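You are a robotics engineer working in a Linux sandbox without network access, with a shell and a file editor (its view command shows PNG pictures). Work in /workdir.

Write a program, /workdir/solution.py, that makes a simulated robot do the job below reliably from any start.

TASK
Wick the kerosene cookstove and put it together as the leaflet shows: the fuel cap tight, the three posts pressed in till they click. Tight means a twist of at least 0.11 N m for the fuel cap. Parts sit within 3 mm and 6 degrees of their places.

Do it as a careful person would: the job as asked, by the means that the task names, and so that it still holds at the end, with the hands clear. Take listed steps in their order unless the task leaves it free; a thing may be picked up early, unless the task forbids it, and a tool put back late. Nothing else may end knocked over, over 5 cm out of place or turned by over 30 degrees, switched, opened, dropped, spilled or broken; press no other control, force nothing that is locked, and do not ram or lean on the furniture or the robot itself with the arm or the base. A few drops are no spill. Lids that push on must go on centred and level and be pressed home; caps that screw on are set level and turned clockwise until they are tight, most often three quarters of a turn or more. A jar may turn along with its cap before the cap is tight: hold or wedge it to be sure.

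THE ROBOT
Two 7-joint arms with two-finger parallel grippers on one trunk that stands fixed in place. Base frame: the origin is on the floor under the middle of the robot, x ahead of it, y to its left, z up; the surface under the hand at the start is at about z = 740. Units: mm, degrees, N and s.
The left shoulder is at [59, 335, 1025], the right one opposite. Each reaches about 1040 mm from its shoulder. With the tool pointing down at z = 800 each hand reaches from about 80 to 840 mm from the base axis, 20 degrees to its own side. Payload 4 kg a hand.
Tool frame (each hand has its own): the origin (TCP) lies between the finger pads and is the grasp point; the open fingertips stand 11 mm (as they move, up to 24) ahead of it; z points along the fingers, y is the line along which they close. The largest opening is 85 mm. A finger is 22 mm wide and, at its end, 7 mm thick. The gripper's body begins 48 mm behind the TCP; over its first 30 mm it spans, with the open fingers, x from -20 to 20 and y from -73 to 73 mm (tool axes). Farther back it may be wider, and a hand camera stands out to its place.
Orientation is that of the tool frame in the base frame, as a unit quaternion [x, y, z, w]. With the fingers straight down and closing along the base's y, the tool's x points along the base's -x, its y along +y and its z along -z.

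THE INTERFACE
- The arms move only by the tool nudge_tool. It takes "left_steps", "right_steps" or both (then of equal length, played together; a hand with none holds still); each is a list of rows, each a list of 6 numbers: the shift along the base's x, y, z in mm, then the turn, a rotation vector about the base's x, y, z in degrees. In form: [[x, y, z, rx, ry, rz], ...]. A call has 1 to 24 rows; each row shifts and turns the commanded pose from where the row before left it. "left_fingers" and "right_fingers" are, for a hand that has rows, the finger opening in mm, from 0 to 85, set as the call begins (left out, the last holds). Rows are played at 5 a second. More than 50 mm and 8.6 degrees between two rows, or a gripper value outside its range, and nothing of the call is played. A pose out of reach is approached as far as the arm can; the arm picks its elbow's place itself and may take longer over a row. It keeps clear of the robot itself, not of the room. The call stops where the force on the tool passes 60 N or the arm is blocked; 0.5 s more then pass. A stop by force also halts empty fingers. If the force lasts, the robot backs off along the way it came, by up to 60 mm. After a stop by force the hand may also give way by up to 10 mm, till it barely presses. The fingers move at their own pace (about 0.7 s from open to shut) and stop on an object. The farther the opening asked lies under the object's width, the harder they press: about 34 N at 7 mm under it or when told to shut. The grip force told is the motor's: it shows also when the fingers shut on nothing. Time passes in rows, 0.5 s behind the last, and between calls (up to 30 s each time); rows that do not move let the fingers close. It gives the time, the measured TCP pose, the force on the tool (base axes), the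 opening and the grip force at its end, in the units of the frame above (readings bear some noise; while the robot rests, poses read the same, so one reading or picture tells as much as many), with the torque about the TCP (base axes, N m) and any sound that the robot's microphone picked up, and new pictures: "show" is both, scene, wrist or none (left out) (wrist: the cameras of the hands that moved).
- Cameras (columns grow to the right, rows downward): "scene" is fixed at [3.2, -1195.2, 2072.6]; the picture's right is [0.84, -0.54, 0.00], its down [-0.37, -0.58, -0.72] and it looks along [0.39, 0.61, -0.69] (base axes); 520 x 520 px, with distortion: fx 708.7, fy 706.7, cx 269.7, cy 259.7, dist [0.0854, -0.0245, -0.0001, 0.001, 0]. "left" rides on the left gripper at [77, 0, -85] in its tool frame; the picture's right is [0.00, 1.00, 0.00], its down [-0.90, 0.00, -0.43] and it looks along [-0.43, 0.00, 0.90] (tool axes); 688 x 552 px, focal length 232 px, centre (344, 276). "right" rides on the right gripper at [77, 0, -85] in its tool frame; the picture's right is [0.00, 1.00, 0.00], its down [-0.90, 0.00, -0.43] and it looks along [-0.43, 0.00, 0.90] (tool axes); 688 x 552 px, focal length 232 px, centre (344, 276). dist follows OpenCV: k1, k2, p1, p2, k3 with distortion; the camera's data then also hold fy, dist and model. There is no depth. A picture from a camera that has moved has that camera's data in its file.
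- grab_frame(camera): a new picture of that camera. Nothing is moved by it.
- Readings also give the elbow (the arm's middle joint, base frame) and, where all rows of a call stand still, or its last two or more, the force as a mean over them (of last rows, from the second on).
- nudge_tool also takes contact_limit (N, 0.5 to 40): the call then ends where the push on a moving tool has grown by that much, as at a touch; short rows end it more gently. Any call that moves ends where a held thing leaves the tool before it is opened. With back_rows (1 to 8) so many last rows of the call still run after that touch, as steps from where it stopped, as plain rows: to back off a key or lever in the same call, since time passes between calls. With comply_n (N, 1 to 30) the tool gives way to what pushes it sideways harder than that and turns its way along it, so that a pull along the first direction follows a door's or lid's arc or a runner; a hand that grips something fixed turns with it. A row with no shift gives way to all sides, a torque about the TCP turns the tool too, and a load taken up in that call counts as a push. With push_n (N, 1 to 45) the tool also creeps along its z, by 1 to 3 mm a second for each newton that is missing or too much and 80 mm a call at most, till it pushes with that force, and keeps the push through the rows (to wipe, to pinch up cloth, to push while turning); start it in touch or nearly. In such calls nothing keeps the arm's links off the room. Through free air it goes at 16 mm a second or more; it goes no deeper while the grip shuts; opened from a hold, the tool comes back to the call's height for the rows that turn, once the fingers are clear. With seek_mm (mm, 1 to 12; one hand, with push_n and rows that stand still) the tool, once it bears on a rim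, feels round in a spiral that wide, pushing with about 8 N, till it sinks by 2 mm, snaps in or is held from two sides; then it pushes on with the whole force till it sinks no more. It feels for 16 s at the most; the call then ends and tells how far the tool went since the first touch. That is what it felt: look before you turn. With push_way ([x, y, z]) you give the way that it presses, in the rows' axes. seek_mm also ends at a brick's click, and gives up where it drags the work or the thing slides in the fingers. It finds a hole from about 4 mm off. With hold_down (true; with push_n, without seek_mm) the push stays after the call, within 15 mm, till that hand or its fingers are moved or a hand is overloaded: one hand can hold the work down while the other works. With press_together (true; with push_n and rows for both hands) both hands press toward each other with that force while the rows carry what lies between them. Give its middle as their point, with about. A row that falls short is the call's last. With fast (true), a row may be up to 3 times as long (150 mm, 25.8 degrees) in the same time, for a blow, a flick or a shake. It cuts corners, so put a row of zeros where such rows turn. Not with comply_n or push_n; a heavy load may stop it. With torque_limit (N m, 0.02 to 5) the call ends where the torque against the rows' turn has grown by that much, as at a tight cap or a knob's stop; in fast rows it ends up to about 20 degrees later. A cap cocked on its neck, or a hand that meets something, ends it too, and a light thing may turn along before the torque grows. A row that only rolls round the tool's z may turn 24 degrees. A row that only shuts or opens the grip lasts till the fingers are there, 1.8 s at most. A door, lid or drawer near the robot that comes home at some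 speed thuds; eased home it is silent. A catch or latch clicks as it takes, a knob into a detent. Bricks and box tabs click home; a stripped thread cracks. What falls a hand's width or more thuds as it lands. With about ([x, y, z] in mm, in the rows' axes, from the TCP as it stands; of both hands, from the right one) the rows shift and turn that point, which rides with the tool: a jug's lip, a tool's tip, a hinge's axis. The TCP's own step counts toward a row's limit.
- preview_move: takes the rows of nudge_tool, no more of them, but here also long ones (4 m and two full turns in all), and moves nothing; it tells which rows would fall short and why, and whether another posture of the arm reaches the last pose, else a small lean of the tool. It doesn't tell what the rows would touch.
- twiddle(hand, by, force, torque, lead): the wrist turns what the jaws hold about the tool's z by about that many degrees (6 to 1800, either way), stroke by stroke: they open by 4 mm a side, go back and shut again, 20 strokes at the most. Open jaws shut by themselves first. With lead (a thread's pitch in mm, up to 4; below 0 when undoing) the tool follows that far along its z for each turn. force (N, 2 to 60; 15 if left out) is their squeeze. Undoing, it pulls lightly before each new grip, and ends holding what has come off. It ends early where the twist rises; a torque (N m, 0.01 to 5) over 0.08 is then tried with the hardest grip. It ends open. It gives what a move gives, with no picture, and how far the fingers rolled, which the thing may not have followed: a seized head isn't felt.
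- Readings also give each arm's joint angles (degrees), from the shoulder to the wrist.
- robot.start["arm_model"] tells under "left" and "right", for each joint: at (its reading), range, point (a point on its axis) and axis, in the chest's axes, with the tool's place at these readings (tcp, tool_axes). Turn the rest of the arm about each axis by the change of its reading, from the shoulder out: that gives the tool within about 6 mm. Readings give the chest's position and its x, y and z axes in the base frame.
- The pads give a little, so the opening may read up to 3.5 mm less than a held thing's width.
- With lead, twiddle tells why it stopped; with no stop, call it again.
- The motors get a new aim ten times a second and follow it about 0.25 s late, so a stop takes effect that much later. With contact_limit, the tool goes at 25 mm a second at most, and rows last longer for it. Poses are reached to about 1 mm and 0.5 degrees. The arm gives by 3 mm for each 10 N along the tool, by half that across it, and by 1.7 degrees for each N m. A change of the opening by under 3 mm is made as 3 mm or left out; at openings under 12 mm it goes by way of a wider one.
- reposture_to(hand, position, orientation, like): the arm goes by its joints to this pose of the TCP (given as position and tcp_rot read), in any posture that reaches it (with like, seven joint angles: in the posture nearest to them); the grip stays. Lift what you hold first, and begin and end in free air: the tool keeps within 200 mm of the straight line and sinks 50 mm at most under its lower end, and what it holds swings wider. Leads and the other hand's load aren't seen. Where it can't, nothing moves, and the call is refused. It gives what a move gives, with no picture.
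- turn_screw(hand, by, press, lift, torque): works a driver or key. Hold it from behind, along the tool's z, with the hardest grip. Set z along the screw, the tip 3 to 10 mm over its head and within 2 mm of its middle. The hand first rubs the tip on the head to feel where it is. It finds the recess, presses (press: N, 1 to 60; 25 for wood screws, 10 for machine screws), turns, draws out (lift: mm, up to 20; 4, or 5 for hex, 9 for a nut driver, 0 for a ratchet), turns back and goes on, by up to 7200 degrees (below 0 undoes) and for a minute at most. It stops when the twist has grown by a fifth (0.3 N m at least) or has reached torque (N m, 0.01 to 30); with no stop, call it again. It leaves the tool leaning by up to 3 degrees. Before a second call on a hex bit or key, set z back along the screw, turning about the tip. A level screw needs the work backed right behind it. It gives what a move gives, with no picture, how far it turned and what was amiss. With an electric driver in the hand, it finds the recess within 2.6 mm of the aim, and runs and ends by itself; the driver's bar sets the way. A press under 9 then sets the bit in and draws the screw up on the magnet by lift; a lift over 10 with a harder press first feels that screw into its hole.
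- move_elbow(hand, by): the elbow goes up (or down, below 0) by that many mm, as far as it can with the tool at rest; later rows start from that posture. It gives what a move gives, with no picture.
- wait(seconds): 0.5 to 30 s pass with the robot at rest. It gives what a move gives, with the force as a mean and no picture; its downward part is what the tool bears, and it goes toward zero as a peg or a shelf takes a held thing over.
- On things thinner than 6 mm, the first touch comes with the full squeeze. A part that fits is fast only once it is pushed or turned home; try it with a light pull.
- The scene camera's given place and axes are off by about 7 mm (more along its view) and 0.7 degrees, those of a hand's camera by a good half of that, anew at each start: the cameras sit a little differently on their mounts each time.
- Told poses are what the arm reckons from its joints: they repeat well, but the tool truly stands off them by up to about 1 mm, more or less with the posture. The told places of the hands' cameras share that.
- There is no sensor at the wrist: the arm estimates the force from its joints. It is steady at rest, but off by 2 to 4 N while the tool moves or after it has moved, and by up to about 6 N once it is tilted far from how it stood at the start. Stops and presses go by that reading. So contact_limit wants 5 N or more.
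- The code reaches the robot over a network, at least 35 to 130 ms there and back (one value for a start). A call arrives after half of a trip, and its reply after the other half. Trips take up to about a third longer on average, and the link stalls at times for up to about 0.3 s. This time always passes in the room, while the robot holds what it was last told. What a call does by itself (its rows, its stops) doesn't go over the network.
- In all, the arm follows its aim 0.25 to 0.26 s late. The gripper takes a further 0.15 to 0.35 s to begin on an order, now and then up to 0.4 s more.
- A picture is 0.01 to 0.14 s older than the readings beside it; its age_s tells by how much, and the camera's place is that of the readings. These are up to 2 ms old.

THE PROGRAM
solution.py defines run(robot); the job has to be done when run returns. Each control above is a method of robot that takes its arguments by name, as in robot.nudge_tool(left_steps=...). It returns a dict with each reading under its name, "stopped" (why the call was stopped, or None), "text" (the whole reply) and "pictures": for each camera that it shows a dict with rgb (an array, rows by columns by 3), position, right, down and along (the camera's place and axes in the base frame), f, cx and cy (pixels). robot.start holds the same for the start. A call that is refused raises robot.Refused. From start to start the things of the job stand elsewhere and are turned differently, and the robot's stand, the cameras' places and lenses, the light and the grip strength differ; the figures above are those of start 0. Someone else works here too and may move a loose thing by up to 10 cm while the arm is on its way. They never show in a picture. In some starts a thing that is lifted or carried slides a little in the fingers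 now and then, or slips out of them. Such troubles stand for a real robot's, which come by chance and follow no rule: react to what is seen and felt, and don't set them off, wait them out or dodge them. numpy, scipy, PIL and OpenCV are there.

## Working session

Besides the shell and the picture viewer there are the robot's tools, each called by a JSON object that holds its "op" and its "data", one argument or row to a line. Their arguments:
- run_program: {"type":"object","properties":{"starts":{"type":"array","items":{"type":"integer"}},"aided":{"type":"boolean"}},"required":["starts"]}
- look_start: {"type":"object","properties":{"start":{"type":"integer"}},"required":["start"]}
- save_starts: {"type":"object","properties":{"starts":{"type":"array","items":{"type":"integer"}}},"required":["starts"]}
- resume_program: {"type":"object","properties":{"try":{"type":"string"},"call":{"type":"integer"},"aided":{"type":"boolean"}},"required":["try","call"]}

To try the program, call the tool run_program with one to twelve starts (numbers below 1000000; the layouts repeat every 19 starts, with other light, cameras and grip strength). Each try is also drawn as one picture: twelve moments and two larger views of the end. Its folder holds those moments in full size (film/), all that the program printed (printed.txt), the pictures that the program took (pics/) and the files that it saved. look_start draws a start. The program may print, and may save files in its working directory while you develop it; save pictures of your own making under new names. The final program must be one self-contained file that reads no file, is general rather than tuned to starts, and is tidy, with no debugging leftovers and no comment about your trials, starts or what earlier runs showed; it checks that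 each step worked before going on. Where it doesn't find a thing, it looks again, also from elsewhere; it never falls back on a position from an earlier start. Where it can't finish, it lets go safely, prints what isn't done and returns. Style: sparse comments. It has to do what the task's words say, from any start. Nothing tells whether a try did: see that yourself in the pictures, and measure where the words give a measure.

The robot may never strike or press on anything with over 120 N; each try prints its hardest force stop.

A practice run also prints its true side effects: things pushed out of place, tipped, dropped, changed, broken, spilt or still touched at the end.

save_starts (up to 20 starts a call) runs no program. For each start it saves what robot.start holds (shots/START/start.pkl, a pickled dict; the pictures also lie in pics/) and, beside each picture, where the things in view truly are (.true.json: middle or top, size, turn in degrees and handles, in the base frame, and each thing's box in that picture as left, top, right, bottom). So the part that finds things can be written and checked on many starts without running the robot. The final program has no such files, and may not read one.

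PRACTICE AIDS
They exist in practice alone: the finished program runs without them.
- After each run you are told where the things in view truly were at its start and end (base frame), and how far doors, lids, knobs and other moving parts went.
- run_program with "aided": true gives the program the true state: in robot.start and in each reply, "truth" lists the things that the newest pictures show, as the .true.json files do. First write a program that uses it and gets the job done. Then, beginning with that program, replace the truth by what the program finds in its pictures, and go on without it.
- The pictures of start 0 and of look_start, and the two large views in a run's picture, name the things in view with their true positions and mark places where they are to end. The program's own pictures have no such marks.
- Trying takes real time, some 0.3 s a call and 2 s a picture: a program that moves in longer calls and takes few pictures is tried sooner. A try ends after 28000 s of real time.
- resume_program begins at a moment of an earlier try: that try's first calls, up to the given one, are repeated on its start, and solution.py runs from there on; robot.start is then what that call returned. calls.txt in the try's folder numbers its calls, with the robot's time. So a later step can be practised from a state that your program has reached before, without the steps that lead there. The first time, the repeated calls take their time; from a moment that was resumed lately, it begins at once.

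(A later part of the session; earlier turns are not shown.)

```bash
cd /workdir && cat src/c_find.py src/e_bench.py
```

```text
# ---------------------------------------------------------------- finding things

def spot_stove(views):
    """The tank's rough middle: a ring of deep green round something that is not green."""
    cell = 5
    places = grid((250, -550, BOARD_Z + TANK_TOP), (1050, 550, BOARD_Z + TANK_TOP), cell)[:, :, 0]
    radius = norm(grid((-160, -160), (160, 160), cell))
    zones = [((radius > a) & (radius < b)).astype(np.float32) for a, b in ((72, 106), (-1, 45), (135, 160))]
    score = 0
    for view in views:
        uv = view.project(places)
        seen, tones = sample(view.free, uv), sample(view.tones, uv)
        green = -tones[..., 0] - 2 * np.maximum(tones[..., 1] - 0.05, 0)
        if seen.any():
            green = np.clip((green - np.median(green[seen > 0.5]) - 0.12) / 0.2, 0, 1) * seen
            ring, middle, around = (cv2.filter2D(green, -1, zone / zone.sum()) for zone in zones)
            score = score + (ring - 0.5 * middle - around) / len(views)
    best = np.unravel_index(np.argmax(score), score.shape)
    return places[best] - UP * TANK_TOP, score[best]


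def fit_stove(middle, views):
    """The stove's pose near middle, turned whichever way fits best."""
    tries = [Pose(middle) @ spin(yaw) for yaw in range(0, 360, 15)]
    return best_fit(STOVE, tries, views, (9, 9, 6, 0, 0, 9), (7, 5, 3, 2, 1.5))


# The tilts at which a part may come to rest, and the points at which its colour leaves a mark.
RESTS = {CAP: (0, 30, 90, 150, 180), WICK: (0, 90), NARROW: (0, 16, 90), SPREADER: (0, 25, 145), WIDE: (0, 12, 90),
         CASING: (0, 10, 90), POST: (0, 90, 80, 100), RING: (0, 180), STANDS[WICK]: (0,), STANDS[POST]: (0,)}
MARKS = {CAP: (0, polar(10, np.arange(0, 360, 45), 9)), WICK: (1, np.outer(np.arange(5, 56, 7), UP)),
         STANDS[WICK]: (1, np.outer(np.arange(33, 56, 5), UP))}


class EdgeMap:
    """The edges and marks of several views laid on level planes; they agree on the plane where they truly lie."""
    CELL, RISE = 2.5, 5.0

    def __init__(self, views, low, high, top=BOARD_Z + POST.height):
        self.views, self.places = views, grid((*low, 0), (*high, 0), self.CELL)[:, :, 0].astype(np.float32)
        heights = np.arange(TABLE_Z, top + self.RISE, self.RISE)
        self.levels = np.zeros((len(heights), 5, *self.places.shape[:2]), np.float32)
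        for view in views:
            for layers, z in zip(self.levels, heights):
                layers += self.laid(view, z)
        for layers in self.levels:
            layers[:4] = [cv2.GaussianBlur(layer / (layers[4] + 0.02), (0, 0), 0.7) for layer in layers[:4]]

    def laid(self, view, z):
        """Weighted layers: the cosine and sine of twice the edges' angle by their strength, the marks, and 1."""
        to_camera, size = view.camera.inv, self.places.shape[1::-1]
        plane = np.c_[to_camera.R[:, 1::-1] * self.CELL, to_camera(self.places[0, 0] + UP * z)]
        warp = np.vstack([plane[:2] * view.focal[:, None] + np.outer(view.centre, plane[2]), plane[2]])
        tones, marks, free = (cv2.warpPerspective(image, warp, size, flags=cv2.WARP_INVERSE_MAP | cv2.INTER_LINEAR)
                              for image in (view.tones, view.marks, view.free))
        gx, gy = (cv2.Sobel(tones, -1, *order, ksize=1) for order in ((0, 1), (1, 0)))
        xx, yy, xy = (cv2.transform(a * b, np.ones((1, 3))) for a, b in ((gx, gx), (gy, gy), (gx, gy)))
        ray = self.places + np.float32(UP * z - view.camera.p)
        steep = ray[..., 2] ** 2 / np.einsum("ijk,ijk->ij", ray, ray)
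        weight = cv2.erode(free, None) * steep ** 2 * (ray @ np.float32(view.camera.axis) > 0)
        energy = xx + yy + 0.02
        return weight * np.array([(xx - yy) / energy, 2 * xy / energy, *marks.transpose(2, 0, 1), np.ones_like(xx)])

    def gather(self, points, mixes):
        """For each cell, the sum over the points shifted there of the layers, mixed as each point asks."""
        total = np.zeros(self.places.shape[:2], np.float32)
        rows, columns = total.shape
        cells = np.rint((points - UP * TABLE_Z) / (self.CELL, self.CELL, self.RISE)).astype(int)
        for (i, j, k), mix in zip(cells, mixes.tolist()):
            source = np.s_[max(i, 0):rows + min(i, 0), max(j, 0):columns + min(j, 0)]
            target = np.s_[max(-i, 0):rows - max(i, 0), max(-j, 0):columns - max(j, 0)]
            for share, layer in zip(mix, self.levels[np.clip(k, 0, len(self.levels) - 1)]):
                if share:
                    total[target] += share * layer[source]
        return total

    def score(self, shape, rest):
        """How well the shape fits at each cell; rest is its pose over the origin."""
        points, tangents = shape.outline(rest.inv(UP * 5000))
        every = np.linspace(0, len(points) - 1, min(len(points), 70)).astype(int)
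        tx, ty, _ = (tangents[every] @ rest.R.T).T
        score = self.gather(rest(points[every]), np.c_[ty * ty - tx * tx, -2 * tx * ty] / (tx @ tx + ty @ ty + 4))
        if shape in MARKS:
            layer, points = MARKS[shape]
            mixes = np.tile(np.eye(4)[2 + layer] / len(points), (len(points), 1))
            score = (score + self.gather(rest(points), mixes)) / 2
        return score

    def peaks(self, shape, rests, allowed, count):
        """For each of the likeliest places of the shape, its likeliest poses there."""
        scores = np.array([np.float16(self.score(shape, rest)) for rest in rests])
        best = np.where(allowed, scores.max(0), -1)
        for _ in range(count):
            if best.max() <= 0:
                return
            near = norm(self.places - self.places[np.unravel_index(np.argmax(best), best.shape)]) < 16
            local, places = scores[:, near], self.places[near]
            good = [k for k in np.argsort(-local.max(1)) if local[k].max() > 0.6 * local.max()]
            good.sort(key=lambda k: abs(rests[k].axis[2]) < 0.999)
            yield [rests[k] + places[np.argmax(local[k])] for k in good[:12]]
            best[near] = -1

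    def likeliest(self, shape, rests, allowed, count):
        """Each of many rests at its best place; of these, the best that differ from each other."""
        rated, chosen = [], []
        for rest in rests:
            score = np.where(allowed, self.score(shape, rest), -1)
            cell = np.unravel_index(np.argmax(score), score.shape)
            rated.append((score[cell], rest + self.places[cell]))
        for _, pose in sorted(rated, key=lambda pair: -pair[0]):
            alike = (norm(pose(shape.middle) - other(shape.middle)) < 15 for other in chosen)
            if len(chosen) < count and sum(alike) < 3:
                chosen.append(pose)
        return chosen


def on_floor(shape, R):
    """The pose in which the shape, turned by R, touches z = 0 with its middle over the origin."""
    return Pose(-(R @ shape.middle) * (1, 1, 0) - UP * (shape.skin @ R[2]).min(), R)


def resting(shape, floors):
    """The poses in which the shape may rest."""
    turns = []
    for tilt in RESTS[shape]:
        if tilt % 180:
            step = 8 if shape in HOLDERS else 15 if tilt == 90 else 40
            turns += [turn(polar(tilt, a)) for a in range(0, 180 if tilt == 90 and shape in REVERSIBLE else 360, step)]
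        else:
            turns += [turn(X * tilt) @ turn(UP * a) for a in range(0, 120 if shape is RING else 1, 10)]
    return [on_floor(shape, R) + UP * floor
            for R in turns for floor in (floors if abs(R[2, 2]) % 1 < 1e-6 or R[2, 2] < 0 else floors[:1])]


def perching(shape, top):
    """The poses in which the shape may lie on other things or lean against them."""
    step, steepest = (7, 63) if shape is BARE_RING else (15, 90 if shape in REVERSIBLE else 180)
    rests = [on_floor(shape, turn(polar(tilt, a))) for tilt in range(0, steepest + 1, step)
             for a in np.linspace(0, 360, 1 + int(350 / step * np.sin(np.radians(tilt))), endpoint=False)]
    return [rest + UP * z for rest in rests for z in np.arange(BOARD_Z, top, 10)]


def is_level(pose):
    """Whether a part stands on end or lies flat."""
    return abs(pose.axis[2]) > 0.99999 or abs(pose.axis[2]) < 1e-6


def fit_leaning(shape, pose, views, reaches=(4, 3, 2, 1.5, 1.5)):
    hinge = unit(cross(UP, pose.axis + 1e-6 * X))
    axes = np.c_[hinge, cross(pose.axis, hinge), pose.axis]
    return fit(shape, pose, views, (5, 3, 4, 8, 8, 6 * (shape is RING)), reaches, axes)


def refit(shape, pose, views):
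    """Refines a resting pose: a level one stays level and keeps its height."""
    if not is_level(pose):
        return fit_leaning(shape, pose, views)
    return fit(shape, pose, views, (5, 5, 0, 0, 0, 6 * (shape is RING or 45 < pose.tilt < 135)), (4, 3, 2, 1.5, 1.5))


def is_plugged(mouth, views):
    """Whether a rod hides the dark hole at mouth."""
    spots = np.vstack([mouth, mouth + polar(10, np.arange(0, 360, 45))])
    light = np.array([sample(view.tones, view.project(spots))[:, 2] for view in views])
    dev('hole', np.round(np.median(light[:, 1:], 1) - light[:, 0], 2), quiet=True)
    return np.mean(np.median(light[:, 1:], 1) - light[:, 0]) < 0.65


def is_filled(holder, pose, views):
    return is_plugged(pose(UP * holder.height), views)


def colour_fits(shape, pose, views):
    """Whether the shape's colour shows. A post is a mirror and has none of its own."""
    if shape is STANDS[POST]:
        return is_filled(HOLDERS[POST], pose, views)
    if shape not in MARKS:
        return True
    layer, points = MARKS[shape]
    return np.mean([sample(view.marks, view.project(pose(points)))[:, layer].mean() for view in views]) > 0.3


def fit_shaken(shape, pose, view, spreads, axes, about):
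    """Fits a part that may have sunk and tilted about the first two axes."""
    tilts = {(a * spreads[3], b * spreads[4], 0) for a in (-1, 0, 1) for b in (-1, 0, 1)}
    starts = [pose.turned(axes @ tilt, about) - UP * sunk for tilt in tilts for sunk in (0, 4)]
    fits = [fit(shape, start, [view], spreads, reaches, axes, about)
            for start in starts for reaches in ((3, 2.5, 2, 1.5), (12, 9, 6, 4, 3, 2, 1.5))]

    def merit(found):
        change = norm(found.pose(shape.middle) - pose(shape.middle)) + angle(found.pose.axis, pose.axis)
        return found.support - 0.02 * change

    return max(fits, key=merit)


def nearest(views, point, count=4):
    """The views that show the point from closest by."""
    def distance(view):
        return norm(view.camera.p - point) / max(sample(view.free, view.project(point[None]))[0], 0.01)

    return sorted(views, key=distance)[:count]


# ---------------------------------------------------------------- what is where

HEADROOM, CLEAR = 25.0, 0.65
COUNTS = {WICK: len(TUBES), POST: len(SOCKETS)}


def parking(side, stove):
    return Pose((470, stove[1] + (400 if side == "left" else -500), 1100), tool_axes(0, 12))


class Thing:
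    def __init__(self, shape, pose, views=(), fitted=False):
        self.shape, self.pose, self.views, self.fitted = shape, pose, list(views), fitted

    @property
    def middle(self):
        return self.pose(self.shape.middle)

    @property
    def points(self):
        return self.pose(self.shape.skin)

    @property
    def is_askew(self):
        return not is_level(self.pose) and 5 < self.pose.tilt < 175

    def holds(self, rod):
        return norm(rod.pose.p - self.pose.p) < 10


class Bench:
    """The stove, the board and all parts that have been found. A part that is lost or held has no place here."""

    def __init__(self, stove, views):
        self.stove = Thing(STOVE, stove)
        self.board = Thing(BOARD, fit(BOARD, Pose(stove(X * BOARD_AHEAD)), views, (5, 5, 0, 0, 0, 1)).pose)
        self.things, self.phantoms = [self.stove], []
        self.parking = {side: parking(side, stove.p) for side in SIDES}

    def all(self, shape, fitted=False):
        return [thing for thing in self.things if thing.shape is shape and thing.fitted == fitted]

    def missing(self, shape):
        return COUNTS.get(shape, 1) - sum(thing.shape is shape for thing in self.things)

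    def forget(self, thing):
        """Drops a thing that turned out not to be at its place."""
        self.things.remove(thing)
        self.phantoms.append(thing)

    def add(self, thing, clear=False):
        """Takes in a thing that seems to show, unless it is known or the same sight has misled too often."""
        def alike(others):
            return sum(other.shape is thing.shape and norm(other.middle - thing.middle) < 12 for other in others)

        new = not alike(self.things) and alike(self.phantoms) < (5 if clear else 2)
        if new:
            self.things.append(thing)
        return new

    def ceiling(self, place=np.zeros(3), radius=np.inf, but=None):
        """The height over which a hand may travel, everywhere or just round one place."""
        points = np.concatenate([thing.points for thing in self.things if thing is not but])
        return points[norm(points[:, :2] - place[:2]) < radius, 2].max(initial=BOARD_Z) + HEADROOM

    def floor(self, points):
        on_board = (np.abs(self.board.pose.inv(points)[..., :2]) < BOARD_HALF).all(-1)
        return np.where(on_board, BOARD_Z, TABLE_Z)

    def cloud(self, but=None):
        return np.concatenate([thing.points for thing in self.things + [self.board] if thing is not but])

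    def screens(self, point, but=None):
        return [(thing.shape, thing.pose) for thing in self.things
                if thing is not but and norm((thing.middle - point)[:2]) < 170]

    def room(self, places):
        """How far each place lies, in plan, from every thing and from the leaflet and walls."""
        points = self.cloud()
        return cKDTree(points[np.abs(points[:, 2] - BOARD_Z) > 0.01, :2]).query(places[..., :2])[0]

    def free_spots(self, thing, margin=15):
        """A few level places with room for the thing and a hand, handy to both the thing and the robot."""
        spots = self.board.pose(grid((-280, -460, 0), (100, 420, 0), 20).reshape(-1, 3))
        spots[:, 2] = self.floor(spots)
        rim = spots[:, None] + polar(thing.shape.radius + margin, np.arange(0, 360, 45))
        room = self.room(spots) - thing.shape.radius
        usable = (self.floor(rim) == spots[:, 2:]).all(1) & (room > 35) & (spots[:, 0] > 430)
        cost = norm(spots - thing.middle) / 3 + np.abs(spots[:, 0] - 520) - np.minimum(room, 140)
        chosen = []
        for spot in spots[usable][np.argsort(cost[usable])]:
            if len(chosen) < 4 and all(norm(spot - other) > 110 for other in chosen):
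                chosen.append(spot)
        return chosen

    def gaps(self, shape, pose):
        """How far the pose lies over the floor, and how far its points lie from all known things."""
        points = pose(shape.skin)
        others = cKDTree(np.concatenate([thing.points for thing in self.things]))
        return np.percentile(points[:, 2] - self.floor(points), 1), others.query(points[::3])[0]

    def rests_freely(self, shape, pose):
        """Whether the pose stands on the floor, outside all known things."""
        over_floor, apart = self.gaps(shape, pose)
        in_leaflet = (np.abs(self.board.pose.inv(pose(shape.middle)) - (260, 0, 0)) < (100, 212, 99)).all()
        return -4 < over_floor < 7 and not in_leaflet and np.mean(apart < min(4, shape.radius / 3)) < 0.08

    def is_propped(self, shape, pose):
        """Whether the pose touches a known thing without passing through it."""
        over_floor, apart = self.gaps(shape, pose)
        return over_floor > -4 and apart.min() < 6 and np.mean(apart < 2) < 0.12

    def views_of(self, shape, pose, edges):
        views = nearest(edges.views, pose(shape.middle))
        for view in views:
            view.screens = self.screens(pose.p)
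        return views

    def room_on(self, edges):
        rows, columns = edges.places.shape[:2]
        return np.kron(self.room(edges.places[::2, ::2]), np.ones((2, 2)))[:rows, :columns]

    def sightings(self, shape, count, edges):
        """The fits of the shape on the floor, each with its views, the clearest first."""
        standing = shape in STANDS.values()
        allowed = self.room_on(edges) > min(8, shape.radius / 3)
        rests, found = resting(shape, (BOARD_Z,) if standing else (TABLE_Z, BOARD_Z)), []
        # A rod on end shows so little that it would never compete with one on its side.
        groups = [list(group) for _, group in groupby(rests, lambda rest: shape in HOLDERS and rest.tilt < 45)]
        for poses in (poses for group in groups for poses in edges.peaks(shape, group, allowed, 2 * count + 2)):
            views = self.views_of(shape, poses[0], edges)
            fits = [refit(shape, pose, views) for pose in poses]
            fits += [fit_leaning(shape, pose, views) for pose in poses if abs(pose.axis[2]) < 1e-6]
            best = max((f for f in fits if self.rests_freely(shape, f.pose)),
                       key=lambda f: f.evidence + 0.04 * f.count * is_level(f.pose), default=None)
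            if best and colour_fits(shape, best.pose, views):
                found.append((best, views))
        found.sort(key=lambda pair: -pair[0].support)
        dev('search', shape.name, np.round([f.support for f, _ in found], 2))
        least = 0.28 if standing else 0.46 if shape is WICK else 0.38
        return [(best, views) for best, views in found if best.support > least]

    def perch(self, shape, edges):
        """The clearest fit of the shape on or against other things, with its views, or None."""
        plain, found = BARE_RING if shape is RING else shape, []
        allowed = self.room_on(edges) < max(shape.radius, shape.height / 2)
        for pose in edges.likeliest(plain, perching(plain, self.ceiling() - HEADROOM), allowed, 30):
            views = self.views_of(shape, pose, edges)
            best = fit_leaning(plain, pose, views, (9, 7, 5, 3, 2, 1.5))
            if shape is RING and best.support > 0.3:
                best = max((fit_leaning(RING, best.pose @ spin(a), views) for a in range(0, 120, 6)),
                           key=lambda f: f.evidence)
            convincing = best.support > 0.48 and (shape is not WICK or best.evidence > 27)
            if convincing and self.is_propped(shape, best.pose) and colour_fits(shape, best.pose, views):
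                found.append((best, views))
        dev('perch', shape.name, sorted(((round(f.support, 2), f.count, (f.pose(shape.middle) - self.stove.pose.p).round().astype(int).tolist(), round(f.pose.tilt)) for f, _ in found), reverse=True)[:6])
        return max(found, key=lambda pair: pair[0].evidence, default=None)

    def on_stove(self, thing):
        return norm((thing.middle - self.stove.pose.p)[:2]) < STOVE.radius

    def in_holder(self, thing):
        return any(holder.holds(thing) for holder in self.all(HOLDERS.get(thing.shape)))

    def empty_holders(self, rod):
        return [holder for holder in self.all(HOLDERS[rod]) if not any(map(holder.holds, self.all(rod)))]

    def search_holders(self, rod, edges):
        """Adds the missing rods that stand in a holder, be it a known one or not."""
        for holder in self.empty_holders(rod):
            views = [view for view in nearest(edges.views, holder.middle, 3) if view.shows(holder.middle)]
            if self.missing(rod) and views and is_filled(holder.shape, holder.pose, views):
                self.add(Thing(rod, holder.pose))
        unseen = min(self.missing(rod), COUNTS[rod] - len(self.all(HOLDERS[rod])))
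        for (pose, _, _), _ in self.sightings(STANDS[rod], unseen, edges) if unseen > 0 else ():
            if self.missing(rod) and self.rests_freely(STANDS[rod], pose) and self.add(Thing(rod, pose)):
                self.things.append(Thing(HOLDERS[rod], pose))

    def search(self, shape, edges, aloft=False):
        """Adds the missing parts of this shape that show in the edge map; with aloft, also one that is propped up."""
        if shape in HOLDERS and not aloft:
            self.search_holders(shape, edges)
        if not self.missing(shape):
            return
        sightings = self.sightings(shape, self.missing(shape), edges)
        clearest = max((found.support for found, _ in sightings), default=0)
        perch = aloft and clearest < 0.7 and self.perch(shape, edges)
        if perch and perch[0].support > clearest + 0.06:
            sightings.insert(0, perch)

        def take(sighting):
            found, views = sighting
            if self.missing(shape) and (sighting is perch or self.rests_freely(shape, found.pose)):
                self.add(Thing(shape, found.pose, views), found.support > CLEAR)

        if shape in HOLDERS and aloft:
            # A rod that lies across a holder hides its hole too, so it has to be counted first.
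            for sighting in sightings:
                if sighting[0].support > CLEAR and 30 < sighting[0].pose.tilt < 150:
                    take(sighting)
            self.search_holders(shape, edges)
        for sighting in sightings:
            take(sighting)
```

```bash
cd /workdir && cat src/a_geom.py
```

```text
"""Wicks and assembles the kerosene cookstove in the leaflet's order. Units: mm, degrees, N."""
from collections import namedtuple
from contextlib import suppress
from functools import lru_cache
from itertools import groupby

import cv2
import numpy as np
from scipy.ndimage import gaussian_filter1d
from scipy.spatial import cKDTree
from scipy.spatial.transform import Rotation

X, Y, UP = np.eye(3)
SIDES = ("left", "right")


class Trouble(Exception):
    """A step did not come off."""


class Slipped(Trouble):
    """A part has left the fingers."""

    def __init__(self, message, shape, place):
        super().__init__(message)
        self.shape, self.place = shape, place


class Hopeless(Exception):
    """Trying again would not help."""


# ---------------------------------------------------------------- geometry

def norm(v):
    return np.sqrt(np.square(v).sum(-1))


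def cross(a, b):
    return np.array([a[1] * b[2] - a[2] * b[1], a[2] * b[0] - a[0] * b[2], a[0] * b[1] - a[1] * b[0]])


def unit(v):
    v = np.asarray(v, float)
    return v / (norm(v)[..., None] + 1e-12)


def turn(degrees):
    return cv2.Rodrigues(np.radians(np.asarray(degrees, float)))[0]


def rotvec(R):
    return np.degrees(Rotation.from_matrix(R).as_rotvec())


def polar(radius, degrees, z=0.0):
    a = np.radians(degrees)
    return np.stack(np.broadcast_arrays(radius * np.cos(a), radius * np.sin(a), z), -1)


def bearing(v):
    return np.degrees(np.arctan2(v[1], v[0]))


def angle(a, b):
    return np.degrees(np.arccos(np.clip(unit(a) @ unit(b), -1, 1)))


def grid(low, high, cell):
    return np.stack(np.meshgrid(*(np.arange(a, b + 1e-6, cell) for a, b in zip(low, high)), indexing="ij"), -1)


def tool_axes(heading, tilt):
    """Fingers down, leaning by tilt toward heading, with the camera on the upper side."""
    return turn(UP * heading) @ turn(-Y * tilt) @ np.diag([1.0, -1.0, -1.0])


class Pose:
    def __init__(self, p=(0, 0, 0), R=np.eye(3)):
        self.p, self.R = np.array(p, float), R

    def __call__(self, points):
        return np.asarray(points, float) @ self.R.T + self.p

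    def __matmul__(self, other):
        return Pose(self(other.p), self.R @ other.R)

    def __add__(self, shift):
        return Pose(self.p + shift, self.R)

    def __sub__(self, shift):
        return Pose(self.p - shift, self.R)

    @property
    def inv(self):
        return Pose(-self.p @ self.R, self.R.T)

    @property
    def axis(self):
        return self.R[:, 2]

    @property
    def tilt(self):
        return angle(self.axis, UP)

    def turned(self, rotation, about):
        Q = turn(rotation)
        return Pose(about + Q @ (self.p - about), Q @ self.R)

    def toward(self, other, share):
        Q = turn(share * rotvec(other.R @ self.R.T))
        return Pose(self.p + share * (other.p - self.p), Q @ self.R)


def spin(degrees):
    return Pose(R=turn(UP * degrees))


def along(foot, axis):
    """A pose with its origin at foot and its z along axis."""
    hinge = cross(UP, axis)
    return Pose(foot, turn(angle(axis, UP) * (unit(hinge) if norm(hinge) > 1e-6 else X)))


# ---------------------------------------------------------------- the hand

def tip_reach(opening):
    """How far the fingertips stand ahead of the TCP."""
    return np.sqrt(57.15 ** 2 - (opening / 2 - 4.9) ** 2) - 33.1


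def hand_boxes(opening):
    """The hand as boxes (x0, x1, y0, y1, z0, z1) in the tool frame, fingers first."""
    g, tip = opening / 2, tip_reach(opening)
    finger = [(-11, 11, g, g + 7.5, tip - 38, tip), (-7.5, 7.5, g, g + 13.5, tip - 44, tip - 6.5),
              (-14, 14, g + 1, g + 15, tip - 44, tip - 37)]
    levels = np.linspace(tip - 42, -66 - 0.5 * g, 4)
    inner, outer = np.array([0.85, 0.5, 0.15]) * g, np.linspace(g + 30, 63 + 0.22 * g, 4)
    for k in range(3):
        half = 16 + 2 * k
        finger.append((-half, half, inner[k], max(outer[k:k + 2]), levels[k + 1], levels[k]))
    boxes = [b for x0, x1, y0, y1, z0, z1 in finger
             for b in ((x0, x1, y0, y1, z0, z1), (x0, x1, -y1, -y0, z0, z1))]
    return np.array(boxes + [(-16, 16, -30, 30, -100, -50), (-20, 20, -68, 68, -98, -64),
                             (-58, 40, -40, 40, -145, -82), (40, 104, -20, 20, -128, -76),
                             (-46, 84, -50, 50, -168, -138), (-47, 47, -47, 47, -350, -145)], float)


def box_corners(box):
    return np.stack(np.meshgrid(box[:2], box[2:4], box[4:]), -1).reshape(-1, 3)


@lru_cache
def hand_points(opening):
    return np.concatenate([box_corners(box) for box in hand_boxes(opening)])


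# ---------------------------------------------------------------- the parts

def circle(radius, z, centre=(0, 0, 0)):
    a = np.linspace(0, 360, int(np.clip(radius * 1.6, 14, 64)), endpoint=False)
    return polar(radius, a, z) + centre, polar(1, a + 90)


def line(a, b, spacing=4.0):
    a, b = np.array(a, float), np.array(b, float)
    n = int(np.clip(norm(b - a) / spacing, 3, 16))
    return a + np.outer((np.arange(n) + 0.5) / n, b - a), np.tile(unit(b - a), (n, 1))


def joined(edges):
    return tuple(np.concatenate(column) for column in zip(*edges))


class Shape:
    """A body turned about z from a profile of (radius, z) corners, plus any other edges and bulk."""

    def __init__(self, name, profile, rims=None, edges=(), bulk=()):
        self.name = name
        profile = np.array(profile, float)
        self.faces = list(zip(profile[:-1], profile[1:]))
        self.edges = joined([circle(r, z) for r, z in (profile if rims is None else rims) if r] + list(edges))
        skin = list(bulk)
        for a, b in self.faces:
            for r, z in np.linspace(a, b, int(norm(b - a) / 5) + 2):
                skin.append(polar(r, np.linspace(0, 360, int(r * 1.2) + 4, endpoint=False), z))
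        self.skin = np.concatenate(skin)
        self.radius, self.height = profile[:, 0].max(), self.skin[:, 2].max()
        self.middle = UP * self.height / 2

    def outline(self, eye):
        """Points and tangents of the edges that show from eye, all in the shape's own frame."""
        edges = [self.edges]
        for (r0, z0), (r1, z1) in self.faces:
            if r0 == r1 and z1 - z0 > 9 and norm(eye[:2]) > 1.15 * r0:
                half = np.degrees(np.arccos(r0 / norm(eye[:2])))
                edges += [line(polar(r0, a, z0), polar(r0, a, z1)) for a in bearing(eye) + np.array([half, -half])]
        points, tangents = joined(edges)
        seen = ~self.hides(points, eye)
        return points[seen], tangents[seen]

    def hides(self, points, eye):
        d = eye - points
        near = 1.0 / norm(d)
        hidden = np.zeros(len(points), bool)
        (x, y, z), (dx, dy, dz) = points.T, d.T
        with np.errstate(all="ignore"):
            for (r0, z0), (r1, z1) in self.faces:
                if z0 == z1:
                    t = (z0 - z) / dz
                    r = np.hypot(x + t * dx, y + t * dy)
                    hidden |= (t > near) & (t < 1) & (r > min(r0, r1)) & (r < max(r0, r1))
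                    continue
                k = (r1 - r0) / (z1 - z0)
                r = r0 + k * (z - z0)
                a = dx * dx + dy * dy - (k * dz) ** 2
                b = x * dx + y * dy - r * k * dz
                root = np.sqrt(b * b - a * (x * x + y * y - r * r))
                for t in ((-b - root) / a, (-b + root) / a):
                    hidden |= (t > near) & (t < 1) & (np.abs(z + t * dz - (z0 + z1) / 2) < abs(z1 - z0) / 2)
        return hidden


TABLE_Z, BOARD_Z = 740.0, 752.0
# The stove's frame: its origin lies on the board under the burner, the filler neck toward -x.
TUBES = polar(36, np.arange(8) * 45, 95)
SOCKETS = polar(83, np.arange(3) * 120, 78.3)
NECK = np.array([-90, 0, 85.0])
TANK_TOP, PLATE_TOP, POST_SHOULDER = 60.0, 90.0, 124.0
LUGS = (60, 180, 300)


def pegs(tops, radius):
    return [polar(radius, np.arange(0, 360, 30), -d) + top for top in tops for d in range(0, 20, 4)]


def lug_edges():
    corners = [(38, -3.5, 24), (96, -3.5, 24), (96, 3.5, 24), (38, 3.5, 24), (38, -3.5, 24)]
    return [line(*spin(a)([p, q]), 7) for a in LUGS for p, q in zip(corners, corners[1:])]


def lug_bulk():
    return [spin(a)(grid((38, -3.5, 3), (96, 3.5, 24), 3.5).reshape(-1, 3)) for a in LUGS]


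STOVE = Shape("stove", [(112, 8), (112, 50), (104, 60), (43, 60), (43, 87), (62.2, 87), (62.2, 90.2), (56, 90.2),
                        (53, 95), (50, 95), (48, 90), (26, 90), (21.1, 99.4), (0, 99.4)],
              rims=[(62.2, 90.2), (21.1, 99.4)],
              edges=[circle(r, 0, c) for c in SOCKETS for r in (5.9, 9.5)] + [circle(11.1, 0, NECK)],
              bulk=pegs(SOCKETS, 9.5) + pegs([NECK], 11) + pegs(TUBES, 6.5)
              + [polar(np.arange(60, 125, 4), -60, 74), *pegs([polar(122, -60, 88)], 10)])
CAP = Shape("fuel cap", [(0, 15), (11.5, 15), (11.5, 0), (14.7, 0), (14.7, 18), (0, 18)],
            rims=[(11.5, 0), (14.7, 0), (14.7, 18)])
WICK = Shape("wick", [(0, 0), (3, 0), (4, 2.5), (4, 55.5), (3, 58), (0, 58)], rims=[(3.4, 0.5), (3.4, 57.5)])
NARROW = Shape("narrow flame sleeve", [(26.3, 0), (26.3, 70)])
SPREADER = Shape("flame spreader", [(0, 0), (22, 0), (25, 7), (29.6, 7), (29.6, 9), (7, 9), (7, 25), (0, 25)],
                 rims=[(22, 0), (29.6, 8.6), (7, 25)])
WIDE = Shape("wide flame sleeve", [(44.5, 0), (44.5, 82)])
CASING = Shape("burner casing", [(56.4, 0), (56.4, 94.3)])
POST = Shape("stove post", [(0, 0), (3.3, 0), (4.5, 3), (4.5, 17), (6.5, 17), (6.5, 124), (3.5, 124), (3.5, 131),
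                            (1.8, 136), (0, 136)], rims=[(3.5, 0.5), (6.5, 17), (6.5, 124), (2, 135.5)])
DISC = [(65, 0), (98.5, 0), (98.5, 4), (65, 4), (65, 0)], [(65, 2.3), (98.5, 4)]
BARE_RING = Shape("pot ring without its lugs", *DISC)
RING = Shape("pot ring", *DISC, lug_edges() + [circle(4.8, 4, c) for c in SOCKETS * (1, 1, 0)], lug_bulk())
REVERSIBLE = (WICK, NARROW, WIDE, CASING)
HOLDERS = {WICK: Shape("wick holder", [(14, 0), (14, 23), (5.5, 23)], bulk=[polar(14, np.arange(0, 360, 5), 23)]),
           POST: Shape("post holder", [(14, 0), (14, 16), (6, 16)])}
BOARD_HALF, BOARD_AHEAD = np.array([160, 400.0]), 5.0
BOARD_CORNERS = np.c_[BOARD_HALF * [(1, 1), (-1, 1), (-1, -1), (1, -1), (1, 1)], np.zeros(5)]
# The board's bulk takes in the leaflet that leans behind it and the walls beside and behind it.
BOARD = Shape("board", [(1, 0)], edges=[line(a, b) for a, b in zip(BOARD_CORNERS, BOARD_CORNERS[1:])], rims=[],
              bulk=[np.linspace(a, b, 260) for a, b in zip(BOARD_CORNERS, BOARD_CORNERS[1:])]
              + [np.linspace((164, y, -12), (290, y, 260), 30) for y in np.linspace(-212, 212, 44)]
              + [grid(low, high, 25).reshape(-1, 3) for low, high in (((-600, 605, 0), (365, 605, 750)),
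                                                                      ((365, -700, 0), (365, 605, 500)))])
STANDS = {WICK: Shape("wick in its holder", [(14, 0), (14, 23), (4, 23), (4, 56), (0, 58)],
                      rims=[(14, 0), (14, 23), (3.6, 57.5)]),
          POST: Shape("post in its holder",
                      [(14, 0), (14, 16), (6.5, 16), (6.5, 124), (3.5, 124), (3.5, 133), (0, 136)],
                      rims=[(14, 0), (14, 16), (6.5, 124), (3, 134)])}
```

```bash
cd /workdir && cat src/b_view.py src/f_plan.py
```

```text
# ---------------------------------------------------------------- pictures

def recent(method):
    """A property that is kept for the few objects that were asked last."""
    return property(lru_cache(5)(method))


class View:
    """One picture. A hand camera's view has the tool's pose, and a mount that calibration corrects."""

    def __init__(self, picture, arm=None):
        self.rgb, self.arm = picture["rgb"], arm
        self.focal = np.array([picture["f"], picture.get("fy", picture["f"])])
        self.centre = np.array([picture["cx"], picture["cy"]])
        self.dist = picture.get("dist")
        self.told = Pose(picture["position"], np.c_[picture["right"], picture["down"], picture["along"]])
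        self.tool, self.opening = (arm.pose, arm.opening) if arm else (None, None)
        self.screens = []

    @property
    def camera(self):
        return self.tool @ self.arm.mount if self.arm else self.told

    def pixels(self, q):
        """Where points given in the camera's frame show."""
        xy = q[..., :2] / np.maximum(q[..., 2:], 1.0)
        if self.dist is not None:
            r2 = np.minimum((xy ** 2).sum(-1, keepdims=True), 1.0)
            xy = xy * (1 + self.dist[0] * r2 + self.dist[1] * r2 ** 2)
        return xy * self.focal + self.centre

    def project(self, points):
        return self.pixels(self.camera.inv(points))

    def shows(self, point):
        """Whether the point is in plain sight, from not too far aside."""
        return sample(self.free, self.project(point[None]))[0] > 0.5 and angle(self.camera.p - point, UP) < 45

    @recent
    def image(self):
        return cv2.GaussianBlur(self.rgb.astype(np.float32), (0, 0), 0.6)

    @recent
    def tones(self):
        """Log red and log blue over green, and log brightness."""
        red, green, blue = np.log(cv2.GaussianBlur(self.rgb.astype(np.float32), (0, 0), 0.9) + 6).transpose(2, 0, 1)
        return np.dstack([red - green, blue - green, (red + green + blue) / 3])

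    @recent
    def marks(self):
        """How red each pixel is, and how much paler than its surroundings, from 0 to 1."""
        red, blue, light = self.tones.transpose(2, 0, 1)
        pale = cv2.morphologyEx(light.copy(), cv2.MORPH_TOPHAT, np.ones((15, 15), np.uint8))
        return np.clip(np.dstack([(red + 0.7 * np.minimum(blue, 0) - 0.35) / 0.35, (pale - 0.15) / 0.35]), 0, 1)

    @recent
    def free(self):
        """1 where the own gripper is not in the way."""
        mask = np.ones(self.rgb.shape[:2], np.uint8)
        mask[:2] = mask[-2:] = mask[:, :2] = mask[:, -2:] = 0
        if self.arm:
            for box in hand_boxes(self.opening)[:14]:
                corners = self.pixels(self.arm.mount.inv(box_corners(box)))
                cv2.fillConvexPoly(mask, cv2.convexHull(np.rint(corners).astype(np.int32)), 0)
        return cv2.erode(mask, np.ones((3, 3), np.uint8)).astype(np.float32)


def sample(image, uv):
    """The image at any array of pixel places; 0 outside it."""
    flat = np.clip(uv, -9, 2000).reshape(-1, 2).astype(np.float32)
    rows = -(-max(len(flat), 1) // 1024)
    places = np.resize(flat, (rows, 1024, 2)) if len(flat) else np.zeros((1, 1, 2), np.float32)
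    values = cv2.remap(image, places, None, cv2.INTER_LINEAR)
    return values.reshape((-1,) + image.shape[2:])[:len(flat)].reshape(uv.shape[:-1] + image.shape[2:])


# ---------------------------------------------------------------- fitting shapes to edges

Match = namedtuple("Match", "points normals found weights")


class Fit(namedtuple("Fit", "pose support count")):
    @property
    def evidence(self):
        """Edges found count for the pose, edges missed against it."""
        return (self.support - 0.3) * self.count


def match_edges(view, shape, seen, reach):
    """Looks for the picture's edge across each point of the shape's outline; seen is its pose to the camera."""
    points, tangents = shape.outline(seen.inv.p)
    q = seen(points)
    uv = view.pixels(q)
    keep = (q[:, 2] > 20) & (sample(view.free, uv) > 0.99)
    for other, pose in view.screens:
        if other is not shape:
            to_other = pose.inv @ view.camera
            keep &= ~other.hides(to_other(q), to_other.p)
    points, uv = points[keep], uv[keep]
    run = unit(view.pixels(seen(points + 0.5 * tangents[keep])) - uv)
    normals = run[:, ::-1] * (1, -1)
    steps = np.arange(-np.ceil(2 * reach) - 6, np.ceil(2 * reach) + 7) / 2
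    spots = uv[:, None] + normals[:, None] * steps[:, None]
    strip = sum(sample(view.image, spots + k * run[:, None]) for k in (-1, 0, 1)) / 3
    # Smoothing merges the two sides of a thin rim into one edge.
    slope = gaussian_filter1d(norm(strip[:, 2:] - strip[:, :-2]), 1.5, axis=1, mode="nearest")[:, 4:-4]
    level = gaussian_filter1d(strip.mean(-1), 2, axis=1)[:, 6:-6] + 25
    before, at, after = slope[:, :-2], slope[:, 1:-1], slope[:, 2:]
    contrast = np.clip((at - 1.8) / level / 0.085, 0, None)
    strength = np.where((at >= before) & (at > after), contrast / np.sqrt(1 + contrast ** 2), 0)
    strength *= sample(view.free, spots[:, 6:-6]) > 0.5
    steps = steps[6:-6]
    best = np.arange(len(uv)), np.argmax(strength * np.exp(-0.5 * (steps / reach) ** 2), 1)
    bend = np.minimum(before[best] - 2 * at[best] + after[best], -1e-6)
    offset = steps[best[1]] + np.clip(0.25 * (before[best] - after[best]) / bend, -0.25, 0.25)
    return Match(points, normals, uv + normals * offset[:, None], strength[best])


def misses(view, match, seen):
    return ((view.pixels(seen(match.points)) - match.found) * match.normals).sum(1)


def solve(layout, spreads, reaches):
    """Finds the parameters for which the (view, shape, pose to camera) terms of layout lie on edges."""
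    spreads = np.array(spreads, float)
    x = np.zeros(len(spreads))
    for reach in reaches:
        matches = [match_edges(*term, reach) for term in layout(x)]
        weights = np.concatenate([m.weights for m in matches])

        def residuals(at):
            return np.concatenate([misses(view, m, seen) for (view, _, seen), m in zip(layout(at), matches)])

        r = residuals(x)
        J = np.stack([(residuals(x + 0.05 * e) - r) / 0.05 for e in np.eye(len(x))], 1)
        step = np.zeros(len(x))
        for scale in (0.7 * reach, 0.4 * reach, 0.3 * reach):
            w = weights / (1 + ((r + J @ step) / scale) ** 2) ** 2 / max(1.0, 0.4 * reach) ** 2
            step = -np.linalg.solve(J.T @ (J * w[:, None]) + np.diag(spreads ** -2), J.T @ (w * r) + x / spreads ** 2)
        x = x + step
    return x


def support(shape, pose, views):
    """The share of the visible outline that lies on edges, and how many of its points are visible."""
    hits = []
    for view in views:
        seen = view.camera.inv @ pose
        match = match_edges(view, shape, seen, 1.5)
        hits.append(match.weights * np.exp(-0.5 * (misses(view, match, seen) / 0.8) ** 2))
    hits = np.concatenate(hits)
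    return hits.sum() / (len(hits) + 5), len(hits)


def fit(shape, pose, views, spreads, reaches=(6, 4, 3, 2, 1.5), axes=np.eye(3), about=None):
    """Refines a pose; spreads are the shifts along and the turns about the axes that it may take."""
    spreads = np.array(spreads, float)
    loose = spreads > 0
    about = pose(shape.middle) if about is None else about
    cameras = [view.camera.inv for view in views]

    def posed(x):
        change = np.zeros(6)
        change[loose] = x
        return pose.turned(axes @ change[3:], about) + axes @ change[:3]

    def layout(x):
        now = posed(x)
        return [(view, shape, camera @ now) for view, camera in zip(views, cameras)]

    best = posed(solve(layout, spreads[loose], reaches))
    return Fit(best, *support(shape, best, views))


def best_fit(shape, poses, views, *arguments, **options):
    return max((fit(shape, pose, views, *arguments, **options) for pose in poses), key=lambda found: found.evidence)


def calibrate(arm, stove, views):
    """Corrects the camera's mount from several views of the stove. Gives the stove's pose."""
    shifts = grid((-12, -12, 0), (12, 12, 0), 6).reshape(-1, 3)
    seems = [best_fit(STOVE, [stove + s for s in shifts], [view], (6, 6, 6, 0, 0, 0), (4, 3, 2, 1.5)).pose.p - stove.p
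             for view in views]
    effects = [np.c_[-view.camera.R, X, Y] for view in views]
    rough = np.linalg.lstsq(np.concatenate(effects), np.concatenate(seems), rcond=None)[0]

    def unpack(x):
        return (arm.mount @ Pose(rough[:3] + x[:3], turn(x[3:6])),
                stove @ spin(x[8]) + (*(rough[3:] + x[6:8]), 0))

    def layout(x):
        mount, place = unpack(x)
        return [(view, STOVE, ((view.tool + shift) @ mount).inv @ place)
                for view, shift in zip(views, x[9:].reshape(-1, 3))]

    spreads = [5] * 3 + [0.5] * 3 + [5] * 3 + [0.15] * 3 * len(views)
    arm.mount, stove = unpack(solve(layout, spreads, (3, 2.5, 2, 1.5, 1.5)))
    return stove


# ---------------------------------------------------------------- choosing how to hold a part

Grasp = namedtuple("Grasp", "pose width opening cost")
Move = namedtuple("Move", "cost arm grasp pick put")
LOOK_BACK, ELBOW_ROOM, STEEPEST = 55.0, 40.0, 63.0


def pinch(pitch, low, width, opening, past=None, wall=0.0, cost=0.0):
    """A grasp in the part's frame. The fingers lean by pitch, end low over the foot and reach past the axis."""
    sin, cos = abs(np.sin(np.radians(pitch))), np.cos(np.radians(pitch))
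    past = 11 + 4 * sin if past is None else past
    tip = Pose(((past - 11 * cos) * np.sign(pitch), wall, low + 11 * sin), tool_axes(0, pitch))
    return Grasp(tip @ Pose(-UP * tip_reach(width)), width, opening, cost + (pitch / 45) ** 2 + 0.3 * (pitch < 0))


def moved(grasp, change):
    return grasp._replace(pose=change @ grasp.pose)


def end_for_end(shape):
    return Pose(UP * shape.height, turn(X * 180))


def by_the_ends(lean, aside, opening):
    """A grasp of a lying wick from end to end, for one that has rolled against something."""
    past = 3.2 - abs(np.sin(np.radians(lean))) * (11 + abs(aside))
    tip = Pose(WICK.middle, np.c_[Y, UP, X]) @ Pose(R=turn(-Y * lean)) @ Pose((aside, 0, past))
    return Grasp(tip @ Pose(-UP * tip_reach(57)), 57, opening, 2 + abs(aside) / 6 + (70 - opening) / 8)


# Steep grasps stand a lying part up; those across it only turn or shift it.
LEANS, STEEP, ACROSS = (0, 15, 28, 40), (45, 58, -45, -58), (72, 90, 108, -72, -90, -108)
GRASPS = {
    CAP: [pinch(a, low, 30, 46, cost=low / 20) for a in LEANS for low in (3, 7)]
    + [moved(pinch(a, 3, 30, 46, past=12), change) for a in STEEP for change in (Pose(), end_for_end(CAP))]
    + [pinch(a, -2, 30, 46, past=9) for a in (90, -90)],
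    WICK: [pinch(a, 41.5, 8, 24) for a in LEANS] + [pinch(a, 34, 8, 24, past=2.6, cost=1) for a in STEEP]
    + [pinch(a, low, 8, 17, past=2.6, cost=low / 50) for a in ACROSS[:2] for low in (18, 32)]
    + [by_the_ends(way * lean, way * aside, opening)
       for lean, aside in ((0, 0), (0, 7), (6, 6)) for way in (1, -1)[:1 + bool(aside)] for opening in (70, 64)],
    NARROW: [pinch(a, low, 55, 74, cost=low / 25) for a in LEANS for low in (42, 54)]
    + [pinch(a, 36, 55, 74, cost=2) for a in STEEP] + [pinch(a, 24, 55, 70, cost=2) for a in ACROSS[:3]],
    SPREADER: [pinch(a, 11, 14, 32) for a in LEANS + (50, 58, -15, -28)]
    + [pinch(a, abs(a) / 5 - 22, 59, 72, past=5) for a in (105, 118, 130, -105, -118, -130)],
    WIDE: [pinch(a, low, 3.8, 20, wall=wall, cost=(low - 62) / 12)
           for a in (0, 14, 26, 36) for low in (62, 67, 73) for wall in (-45.3, 45.3)]
    + [pinch(a, 69, 3.8, 20, wall=wall, cost=1) for a in STEEP[:2] for wall in (-45.3, 45.3)],
    CASING: [pinch(a, 83, 3.8, 20, wall=wall) for a in (0, 12, 22, 32) + STEEP[:2] for wall in (-57, 57)],
    POST: [pinch(a, 98 + a / 6, 13.6, 30) for a in LEANS]
    + [pinch(a, low, 13.6, 30, past=5, cost=1) for a in STEEP for low in (70, 95)]
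    + [pinch(a, low, 13.6, 24, past=4.5, cost=abs(low - 57) / 30) for a in ACROSS for low in (25, 57, 90)],
    RING: [moved(pinch(a, 5.5, 6.9, 26, cost=way / 300), spin(LUGS[0]) @ Pose(X * 52) @ spin(way))
           for a in (0, 12, 24, 34) for way in (0, 180)],
}


def on_shoulder(grasp):
    """The pinch of a post's pin that leans like grasp and bears on the shoulder with the fingers' lowest edge."""
    x, _, z = grasp.pose.axis
    return pinch(round(np.degrees(np.arctan2(x, -z))), POST_SHOULDER + 1, 7, 22, past=-22 * z)


def back(tool, distance=LOOK_BACK):
    return tool @ Pose(-UP * distance)


def released(grasp):
    return min(grasp.opening, max(grasp.width + 8, 13))


class Planner:
    """Weighs the ways to work on one thing by the arms' postures and by the room round the hand."""

    def __init__(self, bench, arms, thing, failed=()):
        self.bench, self.arms, self.thing, self.failed = bench, arms, thing, failed
        self.clouds = {}
        for arm, other in (arms, arms[::-1]):
            parked = bench.parking[other.side](grid((-90, -90, -420), (90, 90, 30), 30).reshape(-1, 3))
            self.clouds[arm] = np.concatenate([bench.cloud(but=thing), parked])

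    def crowding(self, arm, tool, opening, sweep=0.0):
        """0 with room to spare, 1 at the least room allowed, infinite beyond; the hand comes from sweep back."""
        boxes = hand_boxes(opening)
        corners = tool(hand_points(opening))
        over_floor = (corners[:, 2] - self.bench.floor(corners)).reshape(-1, 8).min(1)
        boxes[:, 4] -= sweep
        q = tool.inv(self.clouds[arm])
        q = q[(np.abs(q[:, 0]) < 120) & (np.abs(q[:, 1]) < 100) & (q[:, 2] < 45) & (q[:, 2] > -460)]
        apart = norm(np.maximum(boxes[:, None, ::2] - q, q - boxes[:, None, 1::2]).clip(0)).min(1, initial=99)
        fingers = np.arange(len(boxes)) < 4
        least, ample = np.where(fingers, 0.7, 4), np.where(fingers, 5, 16)
        worst = ((ample - np.minimum(apart, over_floor + 0.3)) / (ample - least)).max()
        return np.inf if worst > 1 else max(worst, 0) ** 2

    def is_hidden(self, pose, eye):
        """Whether the stove stands between the eye and the thing's middle."""
        to_stove = self.bench.stove.pose.inv
        return STOVE.hides(to_stove(pose([self.thing.shape.middle])), to_stove(eye))[0]

    def effort(self, arm, tool, riding, ceiling):
        """The strain of working at the pose, of looking at it and of lifting things away from it."""
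        if 180 - tool.tilt > STEEPEST:
            return np.inf
        across = MIRROR[arm.side][1] * (tool.p - self.bench.stove.pose.p)[1]
        total = strain(arm.side, tool) + (max(0, across) / 200) ** 2
        for pose in (back(tool), raised(tool, riding, ceiling)):
            if total < np.inf:
                total += strain(arm.side, pose) / 2
        return total

    def options(self, arm, grasp, poses):
        """(effort, pose) for each turn of each pose about its own axis, the easiest first."""
        shape, rated = self.thing.shape, []
        riding = riding_points(grasp.width, Load(shape, grasp.pose.inv, grasp))
        for pose in poses:
            ceiling = self.bench.ceiling(pose.p, shape.radius + ELBOW_ROOM, self.thing)
            turns = range(0, 360, 120) if shape is RING else bearing(pose.R[2]) + np.arange(0, 360, 15)
            rated += [(self.effort(arm, p @ grasp.pose, riding, ceiling), p) for p in (pose @ spin(a) for a in turns)]
        return sorted((option for option in rated if option[0] < np.inf), key=lambda option: option[0])

    def roomiest(self, arm, grasp, options, limit, picking=False):
        """The cheapest option under limit. To pick, the hand comes along its axis; else it goes straight up or down."""
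        best, opening = None, grasp.opening if picking else released(grasp)
        for effort, pose in options:
            if effort >= limit:
                break
            tool = pose @ grasp.pose
            cost = effort + 1.5 * self.crowding(arm, tool, opening, LOOK_BACK * picking)
            if picking and cost < limit:
                # The fingertips move forward as they close.
                scrapes = self.crowding(arm, tool, grasp.width) == np.inf
                cost += np.inf if scrapes else 3 * self.is_hidden(pose, back(tool)(arm.mount.p))
            if cost < limit and all(self.crowding(arm, tool + UP * h, opening) < np.inf for h in (20, 55)):
                limit, best = cost, pose
        return (limit, best) if best else (np.inf, None)

    def putting(self, arm, targets):
        """The best of the targets for what the arm holds, or None."""
        grasp = arm.load.grasp
        return self.roomiest(arm, grasp, self.options(arm, grasp, targets), np.inf)[1]

    def holds(self, pose):
        """Each grasp with the poses of the thing that it applies to."""
        shape = self.thing.shape
        return [(grasp, [pose] + [pose @ end_for_end(shape)] * (shape in REVERSIBLE)) for grasp in GRASPS[shape]]

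    def fishing(self):
        """Holds from straight above for a wick in a tight spot; the closing fingers shift and turn it into line."""
        wick, rated = self.thing.pose @ spin(bearing(self.thing.pose.R[2])), []
        cloud = self.bench.cloud(but=self.thing)
        cloud = cloud[norm((cloud - self.thing.middle)[:, :2]) < 65]
        core = wick(np.outer(np.arange(1, WICK.height, 2), UP))
        lengthwise, aside = grid((-6, -4), (WICK.height + 6, 4), 1).reshape(-1, 2).T
        pivots, inward = wick(np.outer(lengthwise, UP)), np.clip(lengthwise, 4, WICK.height - 4)
        for skew in range(-32, 33, 8):
            R = tool_axes(bearing(wick.axis) + skew, 0)
            tips = pivots + np.outer(aside, R[:, 1])
            tips[:, 2] = wick(np.outer(inward, UP))[:, 2] - 2.6
            (x, y, z), (core_x, core_y, _) = (((points - tips[:, None]) @ R).T for points in (cloud, core))
            stray = np.where(np.abs(core_x) < 11, np.abs(core_y), 0).max(0)
            for opening in (12.5, 15, 18, 21, 24):
                # A finger may graze the wick, which gives way, but nothing else.
                room = np.minimum(0.65 * (opening / 2 - stray) - 0.9, 3)
                for _, half, _, outer, _, end in hand_boxes(opening)[:4:2]:
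                    apart = np.hypot((np.abs(x) - half).clip(0), (np.abs(y) - outer).clip(0))
                    room = np.minimum(room, apart.min(0, where=z < end - tip_reach(opening) + 0.7, initial=3))
                costs = np.where(room > 0.7, 4 - room + abs(skew) / 40 + np.abs(lengthwise - inward) / 20, np.inf)
                k = np.argmin(costs)
                lined_up = wick.turned(UP * skew, pivots[k]) + aside[k] * R[:, 1]
                rated.append((costs[k], opening, lined_up, back(Pose(tips[k], R), tip_reach(8))))
        return [(Grasp(pose.inv @ tool @ spin(way), 8, opening, cost + 3), [pose])
                for cost, opening, pose, tool in sorted(rated, key=lambda hold: hold[0])[:4] for way in (0, 180)]

    def move(self, targets, holds=None, limit=99):
        """The best way to take the thing to one of the targets, or None. Pick and put are poses of the thing."""
        best = Move(limit, *[None] * 4)
        for grasp, stances in sorted(holds or self.holds(self.thing.pose), key=lambda hold: hold[0].cost):
            for arm in self.arms:
                picks = targets and grasp.cost < best.cost and self.options(arm, grasp, stances)
                puts = picks and self.options(arm, grasp, targets)
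                if puts:
                    base = grasp.cost + 0.4 * arm.at(self.bench.parking[arm.side], 15, 8)
                    base += 0.7 * sum(move.arm is arm and move.grasp is grasp for move in self.failed)
                    spare = best.cost - base
                    put_cost, put = self.roomiest(arm, grasp, puts, spare - picks[0][0])
                    pick_cost, pick = self.roomiest(arm, grasp, picks, spare - put_cost, picking=True)
                    if pick:
                        best = Move(base + pick_cost + put_cost, arm, grasp, pick, put)
        return best if best.arm else None

    def laying(self, targets):
        """The best way to lay the thing on its side so that a second move can take it to a target, or None."""
        shape = self.thing.shape
        holds = self.holds(self.thing.pose) + (self.fishing() if shape is WICK else [])
        for spot in self.bench.free_spots(self.thing, 48)[:2] + self.bench.free_spots(self.thing):
            poses = [on_floor(shape, turn(polar(90, a))) + spot for a in range(0, 360, 30)]
            if not self.move(poses, holds):
                continue
            seconds = [(self.move(targets, self.holds(pose), 7), pose) for pose in poses]
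            for limit in (4, 5, 7):
                first = self.move([pose for second, pose in seconds if second and second.cost < limit], holds)
                if first:
                    return first
        return None

    def tipping(self):
        """The best way to set an overturned spreader on edge, so that it settles on its foot when let go."""
        poses = [on_floor(SPREADER, turn(polar(tilt, a))) for tilt in (50, 62, 73) for a in range(0, 360, 30)]
        return self.move([pose + spot for spot in self.bench.free_spots(self.thing)[:2] for pose in poses])
```

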